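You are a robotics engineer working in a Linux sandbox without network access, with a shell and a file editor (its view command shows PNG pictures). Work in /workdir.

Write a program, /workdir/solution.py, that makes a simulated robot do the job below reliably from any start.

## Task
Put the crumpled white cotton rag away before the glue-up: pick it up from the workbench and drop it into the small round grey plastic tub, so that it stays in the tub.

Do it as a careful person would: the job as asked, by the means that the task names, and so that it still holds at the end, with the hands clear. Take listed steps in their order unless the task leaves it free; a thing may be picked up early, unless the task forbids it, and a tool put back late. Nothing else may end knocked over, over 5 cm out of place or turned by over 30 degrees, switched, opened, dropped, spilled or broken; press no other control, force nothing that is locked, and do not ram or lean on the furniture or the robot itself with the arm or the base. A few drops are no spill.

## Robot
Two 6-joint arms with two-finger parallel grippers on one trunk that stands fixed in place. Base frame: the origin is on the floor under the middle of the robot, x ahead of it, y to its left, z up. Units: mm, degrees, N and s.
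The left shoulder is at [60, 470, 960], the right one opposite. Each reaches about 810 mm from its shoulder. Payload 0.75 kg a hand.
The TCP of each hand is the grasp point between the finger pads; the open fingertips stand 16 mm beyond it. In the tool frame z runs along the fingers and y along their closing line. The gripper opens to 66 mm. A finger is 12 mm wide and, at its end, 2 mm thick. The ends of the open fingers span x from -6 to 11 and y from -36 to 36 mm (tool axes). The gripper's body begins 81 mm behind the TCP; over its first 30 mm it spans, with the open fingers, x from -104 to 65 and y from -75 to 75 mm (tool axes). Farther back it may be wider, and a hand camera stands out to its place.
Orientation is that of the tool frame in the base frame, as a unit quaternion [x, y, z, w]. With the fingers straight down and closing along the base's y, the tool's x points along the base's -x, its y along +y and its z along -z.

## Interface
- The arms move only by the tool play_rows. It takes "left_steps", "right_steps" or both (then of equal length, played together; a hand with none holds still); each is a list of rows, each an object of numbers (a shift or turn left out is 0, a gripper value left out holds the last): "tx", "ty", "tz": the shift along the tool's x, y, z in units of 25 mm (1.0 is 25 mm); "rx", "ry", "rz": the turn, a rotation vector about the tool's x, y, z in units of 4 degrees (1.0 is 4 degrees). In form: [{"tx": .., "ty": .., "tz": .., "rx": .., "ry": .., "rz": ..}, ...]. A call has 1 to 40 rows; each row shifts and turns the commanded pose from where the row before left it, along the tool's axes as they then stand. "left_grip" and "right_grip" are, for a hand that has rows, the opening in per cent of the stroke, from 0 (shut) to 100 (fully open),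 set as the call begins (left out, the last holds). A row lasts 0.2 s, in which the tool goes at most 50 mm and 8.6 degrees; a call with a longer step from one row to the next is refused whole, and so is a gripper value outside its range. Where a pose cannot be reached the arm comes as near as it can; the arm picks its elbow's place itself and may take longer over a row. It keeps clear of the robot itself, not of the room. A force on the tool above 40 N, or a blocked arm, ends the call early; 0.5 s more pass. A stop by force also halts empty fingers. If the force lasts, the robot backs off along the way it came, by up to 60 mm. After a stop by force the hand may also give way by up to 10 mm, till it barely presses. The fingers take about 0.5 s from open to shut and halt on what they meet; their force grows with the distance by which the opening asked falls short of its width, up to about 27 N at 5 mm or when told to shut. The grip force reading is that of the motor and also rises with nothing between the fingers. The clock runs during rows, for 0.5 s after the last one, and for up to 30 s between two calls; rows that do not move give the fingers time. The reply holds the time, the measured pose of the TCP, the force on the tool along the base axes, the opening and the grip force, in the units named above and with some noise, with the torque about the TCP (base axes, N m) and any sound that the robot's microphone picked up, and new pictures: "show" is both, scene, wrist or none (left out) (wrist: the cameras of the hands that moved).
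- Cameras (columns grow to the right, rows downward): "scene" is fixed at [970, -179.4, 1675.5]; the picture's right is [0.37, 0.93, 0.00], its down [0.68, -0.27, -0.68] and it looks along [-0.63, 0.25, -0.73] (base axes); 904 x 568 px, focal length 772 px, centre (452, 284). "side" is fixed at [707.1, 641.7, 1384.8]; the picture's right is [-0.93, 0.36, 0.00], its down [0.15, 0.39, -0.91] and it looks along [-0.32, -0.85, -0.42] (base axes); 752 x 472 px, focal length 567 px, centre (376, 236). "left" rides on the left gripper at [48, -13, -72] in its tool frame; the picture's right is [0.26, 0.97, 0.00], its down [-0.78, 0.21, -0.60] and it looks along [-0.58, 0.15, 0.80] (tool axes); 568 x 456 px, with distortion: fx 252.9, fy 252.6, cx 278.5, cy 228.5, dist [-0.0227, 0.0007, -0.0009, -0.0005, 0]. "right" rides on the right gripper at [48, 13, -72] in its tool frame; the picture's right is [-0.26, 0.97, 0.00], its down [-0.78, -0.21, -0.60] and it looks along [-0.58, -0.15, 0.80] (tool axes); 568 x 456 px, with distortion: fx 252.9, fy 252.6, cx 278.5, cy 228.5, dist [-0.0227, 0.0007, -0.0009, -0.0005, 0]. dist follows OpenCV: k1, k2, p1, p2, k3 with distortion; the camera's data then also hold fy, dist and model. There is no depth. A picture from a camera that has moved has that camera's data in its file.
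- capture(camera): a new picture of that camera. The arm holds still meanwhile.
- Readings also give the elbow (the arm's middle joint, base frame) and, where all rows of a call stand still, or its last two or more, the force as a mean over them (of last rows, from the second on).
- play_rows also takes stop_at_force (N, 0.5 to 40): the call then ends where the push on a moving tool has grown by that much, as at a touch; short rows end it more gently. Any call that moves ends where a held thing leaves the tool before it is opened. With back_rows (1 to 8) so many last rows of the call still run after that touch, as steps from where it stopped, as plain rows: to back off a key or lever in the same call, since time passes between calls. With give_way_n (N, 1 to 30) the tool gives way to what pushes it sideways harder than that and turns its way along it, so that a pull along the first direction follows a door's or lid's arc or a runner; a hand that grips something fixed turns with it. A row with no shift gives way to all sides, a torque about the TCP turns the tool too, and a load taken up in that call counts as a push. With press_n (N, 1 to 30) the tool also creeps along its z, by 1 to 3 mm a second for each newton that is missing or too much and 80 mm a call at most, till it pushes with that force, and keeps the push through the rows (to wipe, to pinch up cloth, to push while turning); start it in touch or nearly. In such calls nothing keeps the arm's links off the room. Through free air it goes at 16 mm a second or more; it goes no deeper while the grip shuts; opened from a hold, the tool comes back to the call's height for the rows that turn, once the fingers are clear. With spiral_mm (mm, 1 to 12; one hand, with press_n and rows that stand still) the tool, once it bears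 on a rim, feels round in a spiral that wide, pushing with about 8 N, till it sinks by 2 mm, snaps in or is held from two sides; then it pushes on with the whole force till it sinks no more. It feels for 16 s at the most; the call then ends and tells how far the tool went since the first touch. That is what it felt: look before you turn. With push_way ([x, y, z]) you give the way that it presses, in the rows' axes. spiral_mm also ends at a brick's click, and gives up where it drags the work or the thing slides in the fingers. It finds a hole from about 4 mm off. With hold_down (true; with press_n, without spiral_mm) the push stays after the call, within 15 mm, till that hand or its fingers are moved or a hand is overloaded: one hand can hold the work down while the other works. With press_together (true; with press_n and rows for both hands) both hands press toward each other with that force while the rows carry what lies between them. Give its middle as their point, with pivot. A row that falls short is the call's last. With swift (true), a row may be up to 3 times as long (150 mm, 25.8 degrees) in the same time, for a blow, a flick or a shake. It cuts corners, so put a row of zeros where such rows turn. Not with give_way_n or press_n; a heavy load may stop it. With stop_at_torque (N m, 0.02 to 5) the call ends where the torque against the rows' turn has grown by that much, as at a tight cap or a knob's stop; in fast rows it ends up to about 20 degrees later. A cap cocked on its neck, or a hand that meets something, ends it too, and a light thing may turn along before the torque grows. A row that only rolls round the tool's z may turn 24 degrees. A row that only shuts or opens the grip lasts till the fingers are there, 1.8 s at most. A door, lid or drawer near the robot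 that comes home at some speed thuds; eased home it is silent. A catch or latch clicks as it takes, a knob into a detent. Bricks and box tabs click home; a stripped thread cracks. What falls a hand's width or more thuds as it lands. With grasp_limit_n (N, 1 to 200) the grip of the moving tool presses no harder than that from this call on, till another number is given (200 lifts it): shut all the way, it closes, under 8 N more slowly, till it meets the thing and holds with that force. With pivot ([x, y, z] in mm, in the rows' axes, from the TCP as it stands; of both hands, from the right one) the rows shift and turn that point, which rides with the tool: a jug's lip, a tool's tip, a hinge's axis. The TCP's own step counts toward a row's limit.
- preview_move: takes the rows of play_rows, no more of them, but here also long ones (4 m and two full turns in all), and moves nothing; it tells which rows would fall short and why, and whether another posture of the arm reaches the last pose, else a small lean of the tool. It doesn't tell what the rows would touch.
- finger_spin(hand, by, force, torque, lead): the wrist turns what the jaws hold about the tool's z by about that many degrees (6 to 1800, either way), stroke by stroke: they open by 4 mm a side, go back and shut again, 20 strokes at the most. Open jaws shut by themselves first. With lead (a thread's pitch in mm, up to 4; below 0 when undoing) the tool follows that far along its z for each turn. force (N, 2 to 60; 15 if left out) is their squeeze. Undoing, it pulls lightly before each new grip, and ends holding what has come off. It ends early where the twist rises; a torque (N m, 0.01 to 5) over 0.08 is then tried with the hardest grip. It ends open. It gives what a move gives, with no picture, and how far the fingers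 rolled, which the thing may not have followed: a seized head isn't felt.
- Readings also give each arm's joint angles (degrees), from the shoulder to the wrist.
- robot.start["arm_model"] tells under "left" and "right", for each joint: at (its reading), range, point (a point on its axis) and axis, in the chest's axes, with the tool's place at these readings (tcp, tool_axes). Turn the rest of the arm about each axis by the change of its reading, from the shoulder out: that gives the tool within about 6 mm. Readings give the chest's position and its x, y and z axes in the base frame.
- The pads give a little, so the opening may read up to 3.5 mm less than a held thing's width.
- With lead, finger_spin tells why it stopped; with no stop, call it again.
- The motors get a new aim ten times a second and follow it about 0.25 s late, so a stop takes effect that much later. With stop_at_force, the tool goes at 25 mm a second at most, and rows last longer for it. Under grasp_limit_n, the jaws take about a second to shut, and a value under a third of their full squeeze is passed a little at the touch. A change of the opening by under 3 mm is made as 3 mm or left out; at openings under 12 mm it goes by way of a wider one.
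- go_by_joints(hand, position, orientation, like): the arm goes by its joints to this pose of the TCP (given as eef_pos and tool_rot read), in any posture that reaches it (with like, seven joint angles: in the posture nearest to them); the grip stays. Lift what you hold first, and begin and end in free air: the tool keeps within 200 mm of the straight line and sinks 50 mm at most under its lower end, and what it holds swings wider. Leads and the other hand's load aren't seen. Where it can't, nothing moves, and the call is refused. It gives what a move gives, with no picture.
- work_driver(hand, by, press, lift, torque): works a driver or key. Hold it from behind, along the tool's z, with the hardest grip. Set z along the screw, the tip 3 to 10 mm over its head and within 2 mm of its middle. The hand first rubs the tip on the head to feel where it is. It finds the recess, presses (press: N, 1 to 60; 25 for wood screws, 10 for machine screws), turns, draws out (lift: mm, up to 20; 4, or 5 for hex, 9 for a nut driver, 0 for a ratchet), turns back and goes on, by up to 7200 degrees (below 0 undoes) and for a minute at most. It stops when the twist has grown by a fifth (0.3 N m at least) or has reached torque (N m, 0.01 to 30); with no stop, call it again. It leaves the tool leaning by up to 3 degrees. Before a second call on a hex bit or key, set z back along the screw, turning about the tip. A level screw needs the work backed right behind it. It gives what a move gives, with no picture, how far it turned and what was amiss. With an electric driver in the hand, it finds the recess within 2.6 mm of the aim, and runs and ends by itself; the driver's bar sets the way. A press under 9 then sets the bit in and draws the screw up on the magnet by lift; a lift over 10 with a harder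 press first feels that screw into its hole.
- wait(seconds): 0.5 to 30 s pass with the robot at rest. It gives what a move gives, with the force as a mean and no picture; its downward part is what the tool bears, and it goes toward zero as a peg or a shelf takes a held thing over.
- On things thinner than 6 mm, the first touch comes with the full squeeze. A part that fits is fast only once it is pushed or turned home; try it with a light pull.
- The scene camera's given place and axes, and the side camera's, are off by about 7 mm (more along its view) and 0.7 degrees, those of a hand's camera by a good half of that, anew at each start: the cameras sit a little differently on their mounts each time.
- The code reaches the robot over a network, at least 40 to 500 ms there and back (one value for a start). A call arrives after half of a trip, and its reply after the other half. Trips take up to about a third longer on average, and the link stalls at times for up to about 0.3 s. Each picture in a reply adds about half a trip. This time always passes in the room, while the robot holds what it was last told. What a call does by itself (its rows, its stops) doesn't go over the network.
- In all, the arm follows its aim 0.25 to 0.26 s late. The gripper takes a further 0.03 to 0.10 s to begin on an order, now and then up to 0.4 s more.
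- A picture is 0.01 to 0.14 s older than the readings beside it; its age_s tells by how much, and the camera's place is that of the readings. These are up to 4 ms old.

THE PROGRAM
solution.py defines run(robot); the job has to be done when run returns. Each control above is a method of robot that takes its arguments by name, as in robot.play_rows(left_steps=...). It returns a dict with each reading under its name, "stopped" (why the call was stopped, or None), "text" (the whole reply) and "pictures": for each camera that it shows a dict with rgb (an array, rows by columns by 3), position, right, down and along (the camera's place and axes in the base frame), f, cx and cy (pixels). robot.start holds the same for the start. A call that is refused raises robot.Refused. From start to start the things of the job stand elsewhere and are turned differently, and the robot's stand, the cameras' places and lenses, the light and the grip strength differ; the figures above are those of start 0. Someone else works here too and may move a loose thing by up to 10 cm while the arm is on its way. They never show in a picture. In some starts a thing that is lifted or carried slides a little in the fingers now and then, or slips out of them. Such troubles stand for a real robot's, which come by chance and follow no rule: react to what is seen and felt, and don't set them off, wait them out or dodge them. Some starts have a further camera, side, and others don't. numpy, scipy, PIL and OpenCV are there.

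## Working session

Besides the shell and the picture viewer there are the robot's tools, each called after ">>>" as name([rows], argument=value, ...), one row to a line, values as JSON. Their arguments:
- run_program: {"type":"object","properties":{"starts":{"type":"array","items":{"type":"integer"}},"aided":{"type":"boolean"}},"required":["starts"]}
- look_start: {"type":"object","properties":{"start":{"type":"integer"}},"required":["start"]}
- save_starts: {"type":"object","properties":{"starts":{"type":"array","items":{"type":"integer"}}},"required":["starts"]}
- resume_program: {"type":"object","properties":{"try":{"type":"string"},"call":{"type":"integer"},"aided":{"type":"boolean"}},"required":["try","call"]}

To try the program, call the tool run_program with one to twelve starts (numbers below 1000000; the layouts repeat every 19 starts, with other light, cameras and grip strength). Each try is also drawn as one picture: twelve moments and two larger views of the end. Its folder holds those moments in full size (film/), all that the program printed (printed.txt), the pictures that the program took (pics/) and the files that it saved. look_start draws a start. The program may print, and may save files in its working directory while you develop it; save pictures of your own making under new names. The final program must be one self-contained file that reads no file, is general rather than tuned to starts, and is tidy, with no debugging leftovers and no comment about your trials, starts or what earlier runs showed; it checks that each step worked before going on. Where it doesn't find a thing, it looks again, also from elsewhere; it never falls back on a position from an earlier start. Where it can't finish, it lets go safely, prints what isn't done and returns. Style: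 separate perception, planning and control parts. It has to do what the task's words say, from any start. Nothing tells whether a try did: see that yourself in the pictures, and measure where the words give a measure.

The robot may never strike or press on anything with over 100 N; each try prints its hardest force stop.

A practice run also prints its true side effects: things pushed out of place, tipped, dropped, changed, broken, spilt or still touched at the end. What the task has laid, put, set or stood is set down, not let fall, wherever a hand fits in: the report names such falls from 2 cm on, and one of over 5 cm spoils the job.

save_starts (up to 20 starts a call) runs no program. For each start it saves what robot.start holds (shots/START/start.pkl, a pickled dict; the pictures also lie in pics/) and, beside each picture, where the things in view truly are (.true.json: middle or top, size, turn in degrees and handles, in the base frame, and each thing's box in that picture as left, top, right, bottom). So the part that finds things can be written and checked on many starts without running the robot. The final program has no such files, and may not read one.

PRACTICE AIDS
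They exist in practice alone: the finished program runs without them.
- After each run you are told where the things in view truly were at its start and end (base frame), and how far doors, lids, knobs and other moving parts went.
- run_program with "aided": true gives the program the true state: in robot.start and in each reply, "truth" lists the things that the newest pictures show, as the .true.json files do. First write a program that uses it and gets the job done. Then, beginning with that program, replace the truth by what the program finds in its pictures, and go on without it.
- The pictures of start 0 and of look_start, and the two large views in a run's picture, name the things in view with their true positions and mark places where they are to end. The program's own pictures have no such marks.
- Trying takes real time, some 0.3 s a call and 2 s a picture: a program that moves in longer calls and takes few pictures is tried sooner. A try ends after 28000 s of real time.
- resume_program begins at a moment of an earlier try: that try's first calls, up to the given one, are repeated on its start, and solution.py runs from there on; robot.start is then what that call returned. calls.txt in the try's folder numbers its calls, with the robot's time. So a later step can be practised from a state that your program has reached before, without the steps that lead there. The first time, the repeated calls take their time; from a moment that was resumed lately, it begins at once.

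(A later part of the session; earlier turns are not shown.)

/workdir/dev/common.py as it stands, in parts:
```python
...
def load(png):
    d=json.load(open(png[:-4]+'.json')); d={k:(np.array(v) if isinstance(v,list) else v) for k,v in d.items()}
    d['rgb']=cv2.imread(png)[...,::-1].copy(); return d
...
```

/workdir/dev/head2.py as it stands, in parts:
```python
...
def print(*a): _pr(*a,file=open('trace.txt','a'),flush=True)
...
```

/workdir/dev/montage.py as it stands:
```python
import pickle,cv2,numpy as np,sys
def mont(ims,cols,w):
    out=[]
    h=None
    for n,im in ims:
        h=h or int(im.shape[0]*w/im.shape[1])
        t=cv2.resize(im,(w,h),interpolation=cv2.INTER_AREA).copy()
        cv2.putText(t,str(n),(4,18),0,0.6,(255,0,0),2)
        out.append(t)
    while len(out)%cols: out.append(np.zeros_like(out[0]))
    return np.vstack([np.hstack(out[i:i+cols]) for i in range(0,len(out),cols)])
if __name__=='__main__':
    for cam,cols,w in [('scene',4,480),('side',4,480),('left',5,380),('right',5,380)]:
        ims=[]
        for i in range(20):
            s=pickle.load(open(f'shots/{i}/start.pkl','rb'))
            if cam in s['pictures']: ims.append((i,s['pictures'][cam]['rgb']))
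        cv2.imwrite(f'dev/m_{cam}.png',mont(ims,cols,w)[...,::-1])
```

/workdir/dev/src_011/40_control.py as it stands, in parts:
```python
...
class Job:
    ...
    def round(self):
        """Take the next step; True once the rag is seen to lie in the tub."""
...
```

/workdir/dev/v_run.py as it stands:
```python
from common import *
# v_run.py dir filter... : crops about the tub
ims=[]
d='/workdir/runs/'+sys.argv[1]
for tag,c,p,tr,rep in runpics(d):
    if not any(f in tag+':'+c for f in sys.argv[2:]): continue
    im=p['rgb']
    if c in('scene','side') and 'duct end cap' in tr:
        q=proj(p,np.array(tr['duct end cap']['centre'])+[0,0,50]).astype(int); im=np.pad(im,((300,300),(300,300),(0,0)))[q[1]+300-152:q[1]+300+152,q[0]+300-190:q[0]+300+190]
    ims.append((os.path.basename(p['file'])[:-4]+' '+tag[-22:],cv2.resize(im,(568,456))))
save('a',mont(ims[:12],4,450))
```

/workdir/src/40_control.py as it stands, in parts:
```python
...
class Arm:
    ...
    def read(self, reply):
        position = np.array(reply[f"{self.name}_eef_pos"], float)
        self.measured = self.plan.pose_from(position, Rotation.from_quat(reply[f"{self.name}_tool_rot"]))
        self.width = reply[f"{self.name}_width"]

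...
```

View /workdir/dev/a.png

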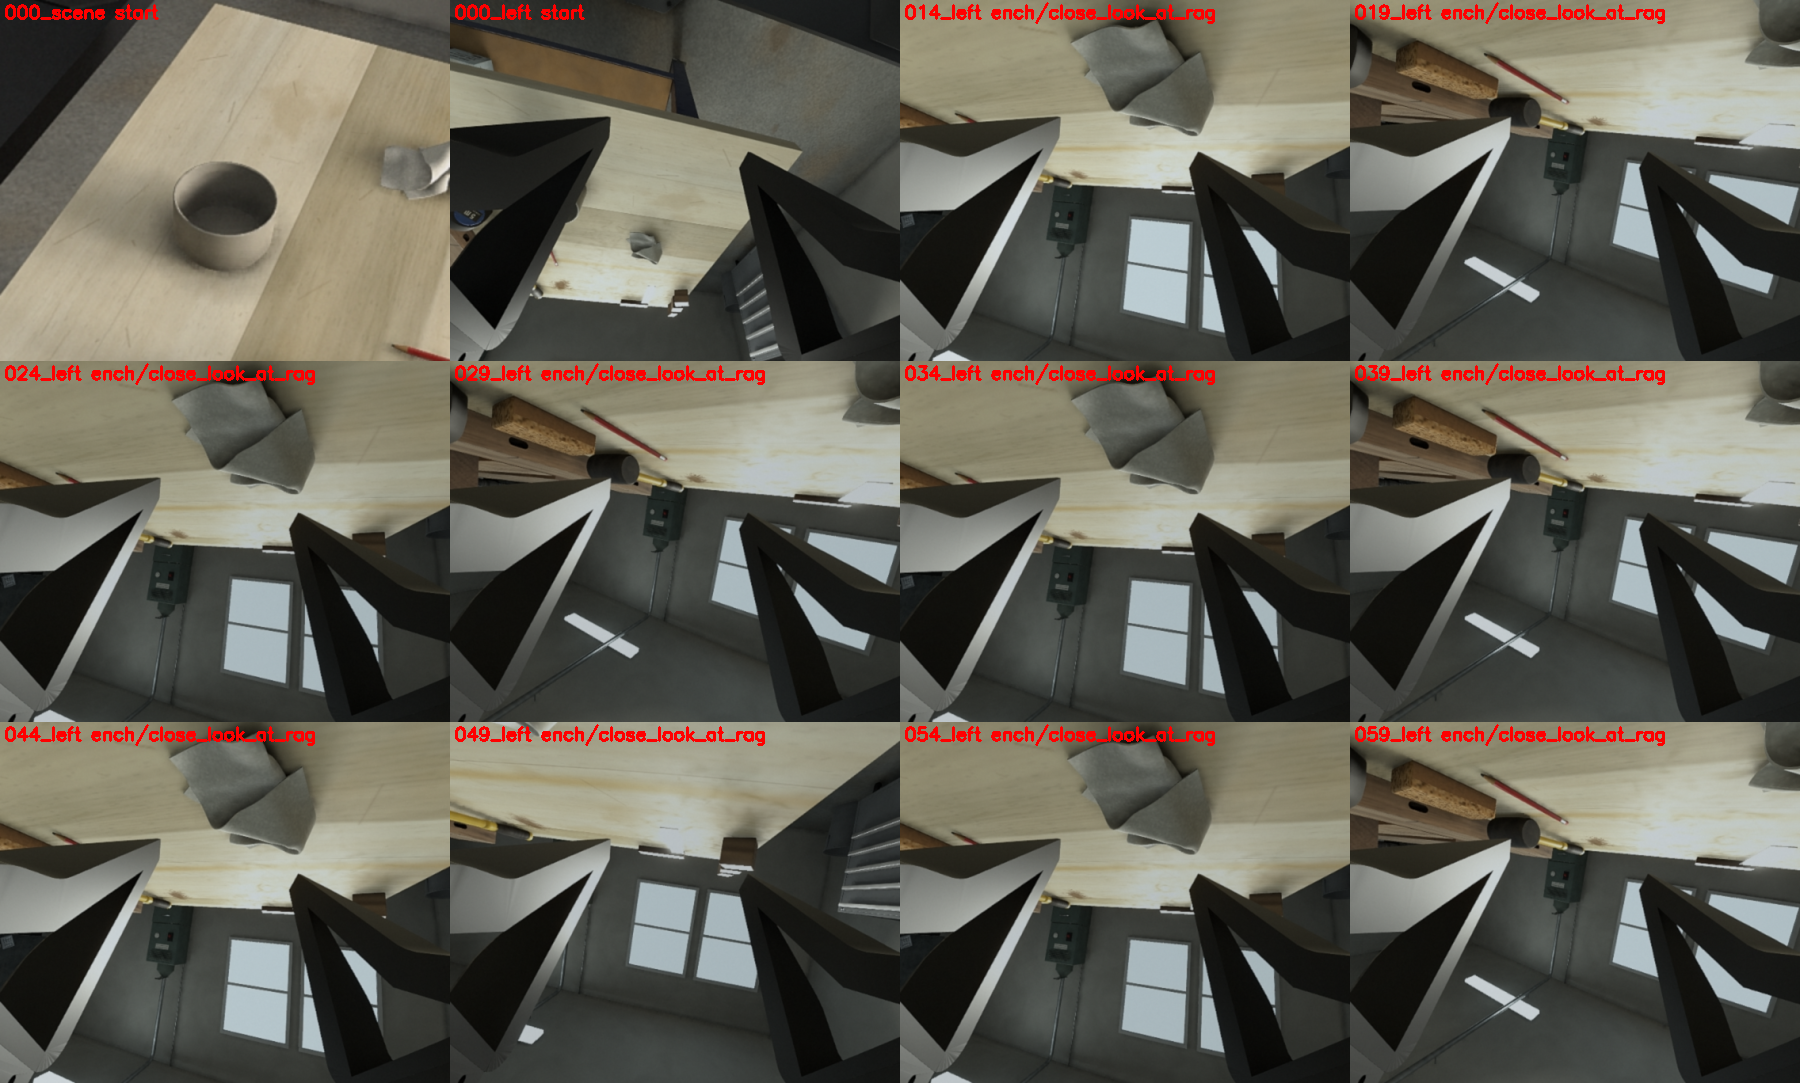

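```bash
cd /workdir/dev; cat > stats.py <<'E'
from common import *
from scipy.spatial.transform import Rotation as R
exec(''.join(open(f).read() for f in sorted(glob.glob('/workdir/src/[12]*.py'))))
S=np.array([60,470,960.]); I=lambda v:np.round(v).astype(int).tolist()
Q=lambda p:R.from_euler('z',-np.arctan2(*(np.array(p)-S)[1::-1]))
for d in sorted(sum([glob.glob('/workdir/runs/'+p) for p in sys.argv[1:]],[])):
    L=pickle.load(open(d+'/log.pkl','rb')); T=open(d+'/trace.txt').read().split('\n')
    try:
        g=next(i for i,x in enumerate(L) if x[0].endswith('pinch/grip')); r0=np.array(L[0][2]['cotton rag']['centre']); p=np.array(L[g][1]['left_eef_pos'])
        o=next(i for i,x in enumerate(L) if x[0].endswith('let_go/grip')); tub=np.array(L[o][2]['duct end cap']['centre']); rel=np.array(L[o][1]['left_eef_pos'])
        h=[i for i in range(o) if L[i][0]=='put_in_tub/follow_tub'][0]; hp=next(np.array(L[i][1]['left_eef_pos']) for i in range(h,0,-1) if 'left_eef_pos' in L[i][1])
        t=L[h][2]['cotton rag']; e=next(x for x in L[o:] if x[0]=='inspect/follow_tub')[2]['cotton rag']
    except StopIteration: continue
    import re
    sc=[np.array([float(x) for x in re.search(r'\[\s*([-\d.]+)\s+([-\d.]+)',l.split("['")[1]).groups()]+[0]) for l in T if 'find_rags scene' in l][0]
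    st=[np.array([float(x) for x in re.search(r'\[\s*([-\d.]+)\s+([-\d.]+)',l).groups()]+[0]) for l in T if 'find_tub scene' in l][0]
    t0=np.array(L[0][2]['duct end cap']['centre'])
    print(d[-3:],'pinch',I(Q(r0).apply(p-r0)),'scene-rel',I(Q(r0).apply(sc-st+t0-r0))[:2],'hang',I(Q(hp).apply(t['centre']-hp)),[I(Q(hp).apply(c-hp)) for c in t['own_corners']],'rel',I(Q(tub).apply(rel-tub))[:2],'end',I(Q(tub).apply(e['centre']-tub))[:2],e['top_z'],max(I([np.hypot(*(c-tub)[:2]) for c in e['own_corners']])))
E
python3 stats.py '012*' '013*'; python3 v_run.py 013_start131 'inspect/close' 'put_in_tub/follow' 'close_look_at_rag:left' 'inspect/follow_tub'; grep -v "find_tub\|   cap" ../runs/013_start131/trace.txt | cut -c1-170 | sed -n 1,75p
```

```text
114 pinch [-22, 7, 5] scene-rel [-5, 6] hang [25, -7, -14] [[69, 5, -80], [37, -33, -49], [5, -28, -59], [-16, -6, -6]] rel [-4, 8] end [3, 3] 950.0 48
115 pinch [10, 3, 16] scene-rel [-20, -7] hang [-4, 7, -32] [[55, 47, -81], [-6, -11, -72], [-33, -24, -72], [-41, 20, -3]] rel [10, -3] end [1, 9] 951.0 51
116 pinch [-10, -1, 10] scene-rel [-12, -13] hang [18, -1, -19] [[104, 9, -50], [27, -10, -42], [0, -33, -47], [-28, 10, -25]] rel [1, -3] end [8, -6] 955.0 52
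117 pinch [-12, 0, 11] scene-rel [7, 8] hang [20, -4, -32] [[80, -20, -84], [42, -24, -44], [16, -31, -56], [-28, 2, -32]] rel [3, 1] end [12, -6] 960.0 49
118 pinch [-2, -3, 12] scene-rel [4, 2] hang [12, 0, -33] [[83, 6, -86], [21, -24, -61], [-8, -30, -61], [-36, 14, -29]] rel [1, -5] end [6, -6] 958.0 48
119 pinch [12, -1, 11] scene-rel [2, -7] hang [2, 5, -26] [[76, -8, -58], [-7, 1, -80], [-36, -25, -71], [-40, 11, -2]] rel [12, -5] end [2, 10] 952.0 50
120 pinch [-2, -1, 8] scene-rel [8, -16] hang [7, 7, -26] [[50, 12, -84], [13, -8, -76], [-23, -26, -74], [-32, 12, -6]] rel [7, -6] end [4, 7] 959.0 49
121 pinch [-11, 0, 4] scene-rel [-17, 14] hang [13, 1, -33] [[63, 34, -73], [19, -1, -113], [-40, -15, -70], [-25, 10, -22]] rel [6, 1] end [6, 4] 972.0 50
122 pinch [-6, 3, 8] scene-rel [4, 0] hang [8, 2, -21] [[58, 0, -77], [5, -26, -69], [-38, -37, -46], [-31, 9, 4]] rel [0, -2] end [0, 9] 943.0 51
123 pinch [3, -6, 12] scene-rel [6, -13] hang [7, 3, -36] [[58, -22, -85], [19, -8, -53], [0, -28, -64], [-37, 20, -38]] rel [12, -6] end [4, -1] 951.0 50
125 pinch [-13, 6, 8] scene-rel [-3, -20] hang [18, -5, -65] [[4, -19, -123], [49, -3, -158], [-28, -1, -57], [-13, 0, -37]] rel [1, 8] end [14, 0] 960.0 37
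126 pinch [-2, -7, 13] scene-rel [2, -7] hang [8, 3, -30] [[82, 17, -74], [26, -22, -44], [-3, -32, -45], [-41, 18, -20]] rel [4, -8] end [-2, -6] 957.0 51
127 pinch [-5, 5, 9] scene-rel [11, -6] hang [14, 0, -14] [[83, 4, -41], [24, -25, -64], [-13, -49, -45], [-27, 9, -16]] rel [5, 2] end [17, 9] 972.0 52
128 pinch [8, -1, 12] scene-rel [0, -5] hang [-9, 5, -26] [[67, -4, -38], [7, -5, -74], [-21, -18, -84], [-63, 15, -7]] rel [14, -8] end [-9, 5] 954.0 52
129 pinch [-4, -3, 9] scene-rel [-6, -13] hang [10, 3, -24] [[61, -21, -62], [28, -12, -62], [2, -28, -64], [-35, 19, -28]] rel [3, -3] end [-2, 3] 949.0 50
130 pinch [16, -8, 19] scene-rel [-5, 6] hang [-5, 7, -44] [[61, -2, -80], [25, 7, -55], [15, -15, -72], [-58, -7, -50]] rel [12, -12] end [5, -7] 948.0 52
131 pinch [14, 5, 14] scene-rel [10, -1] hang [0, 6, -41] [[68, 4, -8], [25, -3, -67], [-9, -30, -110], [-17, 34, -84]] rel [17, -4] end [6, -1] 972.0 83
start TRUE rag [684.0, 217.0, 910.0] top 939.0 tub [539.0, -76.0] corners [(356, 901), (262, 901), (254, 903), (348, 901)]
       find_rags scene -> ['[702. 218. 915.] area 11164 score 1.00']
r 11 pick_from_bench/aim/close_look_at_tub/stand_by t 4.4 cmd [ 370. -216. 1130.] err [-1. -2. -1.] ang [0, 0, 0] st 545 F [-13. -11. -11.] w 66.0  
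l 19 pick_from_bench/aim/close_look_at_tub t 9.0 cmd [ 499.  -17. 1045.] err [-1.  0.  2.] ang [42, 0, 0] st 572 F [-11.  12.  -4.] w 66.0  
l 6 pick_from_bench/close_look_at_rag/rise t 13.9 cmd [ 499.  -17. 1150.] err [  4.  -4. -26.] ang [56, 0, 0] st 575 F [  9. -12.   1.] w 66.0  
l 18 pick_from_bench/close_look_at_rag t 18.3 cmd [ 632.  246. 1005.] err [1. 1. 5.] ang [40, 0, 0] st 524 F [ 3. -0.  6.] w 66.0  
       find_rags left -> ['[693. 218. 915.] area 11640 score 1.00']
l 5 pick_from_bench/pinch t 21.1 cmd [ 697.  216. 1005.] err [-1.  3. -2.] ang [46, 0, 0] st 573 F [-24.  11.  -6.] w 66.0  
l 10 pick_from_bench/pinch t 23.9 cmd [697. 216. 907.] err [ 2.  0. 19.] ang [40, 0, 0] st 567 F [-9.  3. 11.] w 66.0  
l 1 pick_from_bench/pinch t 24.9 cmd [697. 216. 917.] err [ 1. -0.  9.] ang [40, 0, 0] st 568 F [-23.  10.   2.] w 66.0  
l 2 pick_from_bench/pinch/grip t 30.9 cmd [697. 216. 917.] err [2. 0. 7.] ang [40, 0, 0] st 568 F [-8.  4.  5.] w 5.8  
l 8 pick_from_bench/pinch t 33.3 cmd [ 697.  216. 1005.] err [  1.   0. -33.] ang [46, 0, 0] st 573 F [-2.  0. -9.] w 3.7  
l 8 put_in_tub/rise t 35.6 cmd [ 697.  216. 1150.] err [  7.  -2. -33.] ang [62, 0, 0] st 583 F [-1. -0. -9.] w 3.7  
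l 14 put_in_tub t 39.2 cmd [ 516.  -55. 1150.] err [  4.  -1. -12.] ang [64, 0, 0] st 585 F [ 8. -8.  4.] w 3.7  
l 5 put_in_tub t 41.6 cmd [ 519.  -58. 1076.] err [  3.  -1. -17.] ang [62, 0, 0] st 563 F [ 14. -17.   5.] w 3.7  
l 26 put_in_tub t 47.5 cmd [548. -92. 996.] err [-1.  1. -1.] ang [62, 0, 0] st 582 F [-21.  23.  -4.] w 3.7  
l 2 put_in_tub/let_go/grip t 48.9 cmd [548. -92. 996.] err [-1.  1. -2.] ang [62, 0, 0] st 582 F [-18.  22.  -4.] w 41.5  
l 12 put_in_tub/let_go/rise t 52.0 cmd [ 512.  -51. 1150.] err [  5.  -5. -30.] ang [63, 0, 0] st 584 F [ 1. -2. -8.] w 41.5  
l 2 put_in_tub/let_go/grip t 53.4 cmd [ 512.  -51. 1150.] err [  5.  -5. -26.] ang [63, 0, 0] st 584 F [ 21. -24.   8.] w 65.6  
l 8 inspect/close_look_at_tub/stand_by t 56.3 cmd [ 391.   89. 1130.] err [  5.  -5. -13.] ang [17, 0, 0] st 574 F [ 14. -16.   8.] w 65.6  
r 26 inspect/close_look_at_tub t 62.3 cmd [ 479. -135. 1130.] err [-2.  1.  3.] ang [26, 0, 165] st 569 F [2. 2. 8.] w 66.0  
       look_into right -> Contents(filled=np.True_, overhang=array([ 0.76604444, -0.64278761,  0.        ]))
r 28 pick_from_rim/aim/close_look_at_tub t 69.7 cmd [ 484. -126. 1045.] err [  0.   3. -10.] ang [42, 0, 0] st 474 F [9. 8. 4.] w 66.0  
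r 6 pick_from_rim/pinch/rise t 75.1 cmd [ 484. -126. 1150.] err [  1.   1. -13.] ang [42, 0, 0] st 534 F [-6. -5. -9.] w 36.0  
r 19 pick_from_rim/pinch t 79.6 cmd [ 540.  -88. 1150.] err [-2.  1. -3.] ang [46, 0, 135] st 574 F [-18. -15. -13.] w 36.0  
r 10 pick_from_rim/pinch t 82.4 cmd [ 540.  -88. 1005.] err [-1.  0. -3.] ang [26, 0, 135] st 572 F [-20. -16.  -7.] w 36.0  
r 7 pick_from_rim/pinch t 84.5 cmd [540. -88. 939.] err [-1.  0.  0.] ang [19, 0, 135] st 574 F [-17. -13.  -2.] w 35.7  
r 2 pick_from_rim/pinch/grip t 86.1 cmd [540. -88. 939.] err [-1. -0. -2.] ang [19, 0, 135] st 574 F [-17. -13.  -3.] w 0.0  
r 6 pick_from_rim/pinch t 88.0 cmd [ 540.  -88. 1005.] err [ -0.   0. -30.] ang [26, 0, 135] st 572 F [-1. -1. -8.] w 0.0  
!! SETBACK the fingers came up empty
r 8 rise t 90.4 cmd [ 540.  -88. 1150.] err [  5.   4. -29.] ang [46, 0, 135] st 574 F [10.  8.  1.] w 0.0  
r 2 grip t 92.0 cmd [ 540.  -88. 1150.] err [  4.   4. -26.] ang [46, 0, 135] st 574 F [-2. -2. -8.] w 66.0  
r 8 inspect/close_look_at_tub t 95.0 cmd [ 467. -131. 1130.] err [  4.   3. -11.] ang [24, 0, 165] st 571 F [14. 11.  8.] w 66.0  
       look_into right -> Contents(filled=np.True_, overhang=array([ 0.76604444, -0.64278761,  0.        ]))
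r 28 pick_from_rim/aim/close_look_at_tub t 102.7 cmd [ 479. -132. 1045.] err [-0.  2. -9.] ang [42, 0, 0] st 467 F [9. 7. 3.] w 66.0  
r 6 pick_from_rim/pinch/rise t 107.8 cmd [ 479. -132. 1150.] err [  1.   1. -15.] ang [42, 0, 0] st 527 F [-4. -4. -8.] w 36.0  
r 22 pick_from_rim/pinch t 113.0 cmd [ 539.  -97. 1150.] err [-1. -1. -5.] ang [45, -6, 155] st 572 F [-15. -13.  -8.] w 36.0  
r 10 pick_from_rim/pinch t 115.7 cmd [ 539.  -97. 1005.] err [-1. -0. -2.] ang [24, -6, 155] st 573 F [-20. -16.  -8.] w 36.0  
r 8 pick_from_rim/pinch t 118.2 cmd [539. -97. 935.] err [-0.  1.  6.] ang [18, -6, 155] st 571 F [3. 3. 8.] w 35.7  
r 2 pick_from_rim/pinch/grip t 120.2 cmd [539. -97. 935.] err [-2. -1. -3.] ang [18, -6, 155] st 571 F [-20. -18.   1.] w 0.0  
r 6 pick_from_rim/pinch t 122.1 cmd [ 539.  -97. 1005.] err [ -0.  -1. -30.] ang [24, -6, 155] st 573 F [ 3.  1. -7.] w 0.0  
!! SETBACK the fingers came up empty
r 8 rise t 124.5 cmd [ 539.  -97. 1150.] err [  4.   4. -29.] ang [45, -6, 155] st 572 F [ 1.  1. -6.] w 0.0  
r 2 grip t 126.1 cmd [ 539.  -97. 1150.] err [  5.   5. -25.] ang [45, -6, 155] st 572 F [18. 15.  9.] w 65.6  
r 6 inspect/close_look_at_tub t 128.6 cmd [ 470. -133. 1130.] err [ 3.  4. -8.] ang [24, 0, 165] st 571 F [12. 10.  7.] w 65.6  
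       look_into right -> Contents(filled=np.True_, overhang=array([ 0.81915204, -0.57357644,  0.        ]))
r 28 pick_from_rim/aim/close_look_at_tub t 136.1 cmd [ 474. -135. 1045.] err [-1.  1. -9.] ang [42, 0, 0] st 463 F [8. 7. 3.] w 65.6  
r 6 pick_from_rim/pinch/rise t 141.2 cmd [ 474. -135. 1150.] err [  2.   1. -16.] ang [42, 0, 0] st 523 F [-4. -5. -8.] w 35.7  
r 22 pick_from_rim/pinch t 146.4 cmd [ 531.  -95. 1150.] err [-1. -1. -3.] ang [43, -5, 155] st 574 F [-18. -16. -13.] w 35.7  
r 10 pick_from_rim/pinch t 149.1 cmd [ 531.  -95. 1005.] err [-2. -0. -3.] ang [23, -5, 155] st 572 F [-19. -17.  -8.] w 35.7  
r 9 pick_from_rim/pinch t 151.7 cmd [531. -95. 924.] err [-1. -0.  2.] ang [15, -5, 155] st 572 F [-18. -14.  -1.] w 35.4  
r 2 pick_from_rim/pinch/grip t 153.4 cmd [531. -95. 924.] err [-1. -1. -1.] ang [15, -5, 155] st 572 F [-14. -11.   0.] w 1.7  
r 7 pick_from_rim/pinch t 155.6 cmd [ 531.  -95. 1005.] err [ -0.  -0. -29.] ang [23, -5, 155] st 572 F [ 7.  5. -6.] w 1.7  
r 10 pick_from_rim t 158.3 cmd [522. -88. 970.] err [-3. -1. -2.] ang [18, -5, 155] st 574 F [-17. -14.  -4.] w 1.7  
r 2 pick_from_rim/let_go/grip t 159.7 cmd [522. -88. 970.] err [-3. -1. -3.] ang [18, -5, 155] st 574 F [-7. -4.  0.] w 41.8  
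r 13 pick_from_rim/let_go/rise t 163.1 cmd [ 522.  -88. 1150.] err [  3.   4. -29.] ang [43, -5, 155] st 572 F [ 2.  1. -6.] w 41.8  
r 2 pick_from_rim/let_go/grip t 164.5 cmd [ 522.  -88. 1150.] err [  3.   5. -24.] ang [43, -5, 155] st 572 F [-2. -2. -8.] w 66.0  
r 6 inspect/close_look_at_tub t 167.1 cmd [ 461. -138. 1130.] err [  2.   4. -10.] ang [22, 0, 165] st 570 F [12. 11.  9.] w 66.0  
       look_into right -> Contents(filled=np.True_, overhang=array([ 0.8660254, -0.5      ,  0.       ]))
r 29 pick_from_rim/aim/close_look_at_tub t 175.1 cmd [ 462. -139. 1045.] err [-1.  2. -5.] ang [42, 0, 0] st 452 F [7. 6. 4.] w 66.0  
r 6 pick_from_rim/pinch/rise t 180.1 cmd [ 462. -139. 1150.] err [  1.   2. -17.] ang [42, 0, 0] st 514 F [-3. -3. -8.] w 35.7  
r 13 pick_from_rim/pinch t 183.6 cmd [ 526. -103. 1150.] err [-3.  1. -3.] ang [41, 0, 90] st 574 F [-11.  -8.  -6.] w 35.7  
r 10 pick_from_rim/pinch t 186.3 cmd [ 526. -103. 1005.] err [-3.  0. -3.] ang [20, 0, 90] st 574 F [-19. -14.  -6.] w 35.7  
r 7 pick_from_rim/pinch t 188.6 cmd [ 526. -103.  939.] err [-2. -0.  1.] ang [13, 0, 90] st 575 F [-17. -13.  -3.] w 35.7  
r 2 pick_from_rim/pinch/grip t 189.9 cmd [ 526. -103.  939.] err [-3. -1. -3.] ang [13, 0, 90] st 575 F [-12.  -9.  -0.] w 2.7  
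r 6 pick_from_rim/pinch t 191.9 cmd [ 526. -103. 1005.] err [ -1.   0. -28.] ang [20, 0, 90] st 574 F [ 4.  4. -5.] w 2.7  
r 11 pick_from_rim t 194.8 cmd [511. -95. 970.] err [-2.  0. -0.] ang [15, 0, 90] st 572 F [-8. -7. -1.] w 2.7  
r 2 pick_from_rim/let_go/grip t 196.2 cmd [511. -95. 970.] err [-3. -0. -2.] ang [15, 0, 90] st 572 F [-16. -12.  -2.] w 41.8  
r 13 pick_from_rim/let_go/rise t 199.6 cmd [ 511.  -95. 1150.] err [  3.   3. -28.] ang [40, 0, 90] st 573 F [ 1.  0. -5.] w 41.8  
r 2 pick_from_rim/let_go/grip t 200.9 cmd [ 511.  -95. 1150.] err [  3.   3. -25.] ang [40, 0, 90] st 573 F [ 0. -0. -8.] w 65.6  
l 2 inspect/close_look_at_tub/stand_by t 202.9 cmd [ 366.   79. 1130.] err [ 2. -1. -5.] ang [15, 0, 0] st 574 F [-0.  0. -3.] w 65.6  
r 13 inspect/close_look_at_tub t 206.2 cmd [ 459. -143. 1130.] err [ 1.  4. -8.] ang [21, 0, 165] st 570 F [11. 11. 10.] w 65.6  
       look_into right -> Contents(filled=np.True_, overhang=array([ 0.96592583, -0.25881905,  0.        ]))
l 9 withdraw t 209.8 cmd [ 300.  189. 1152.] err [ 4. -5. -7.] ang [0, 0, -49] st 540 F [ 12. -14.   9.] w 65.6  
r 29 withdraw t 216.3 cmd [ 301. -470. 1158.] err [ 2.  1. -2.] ang [0, 0, 0] st 466 F [10.  1.  8.] w 65.6  
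```

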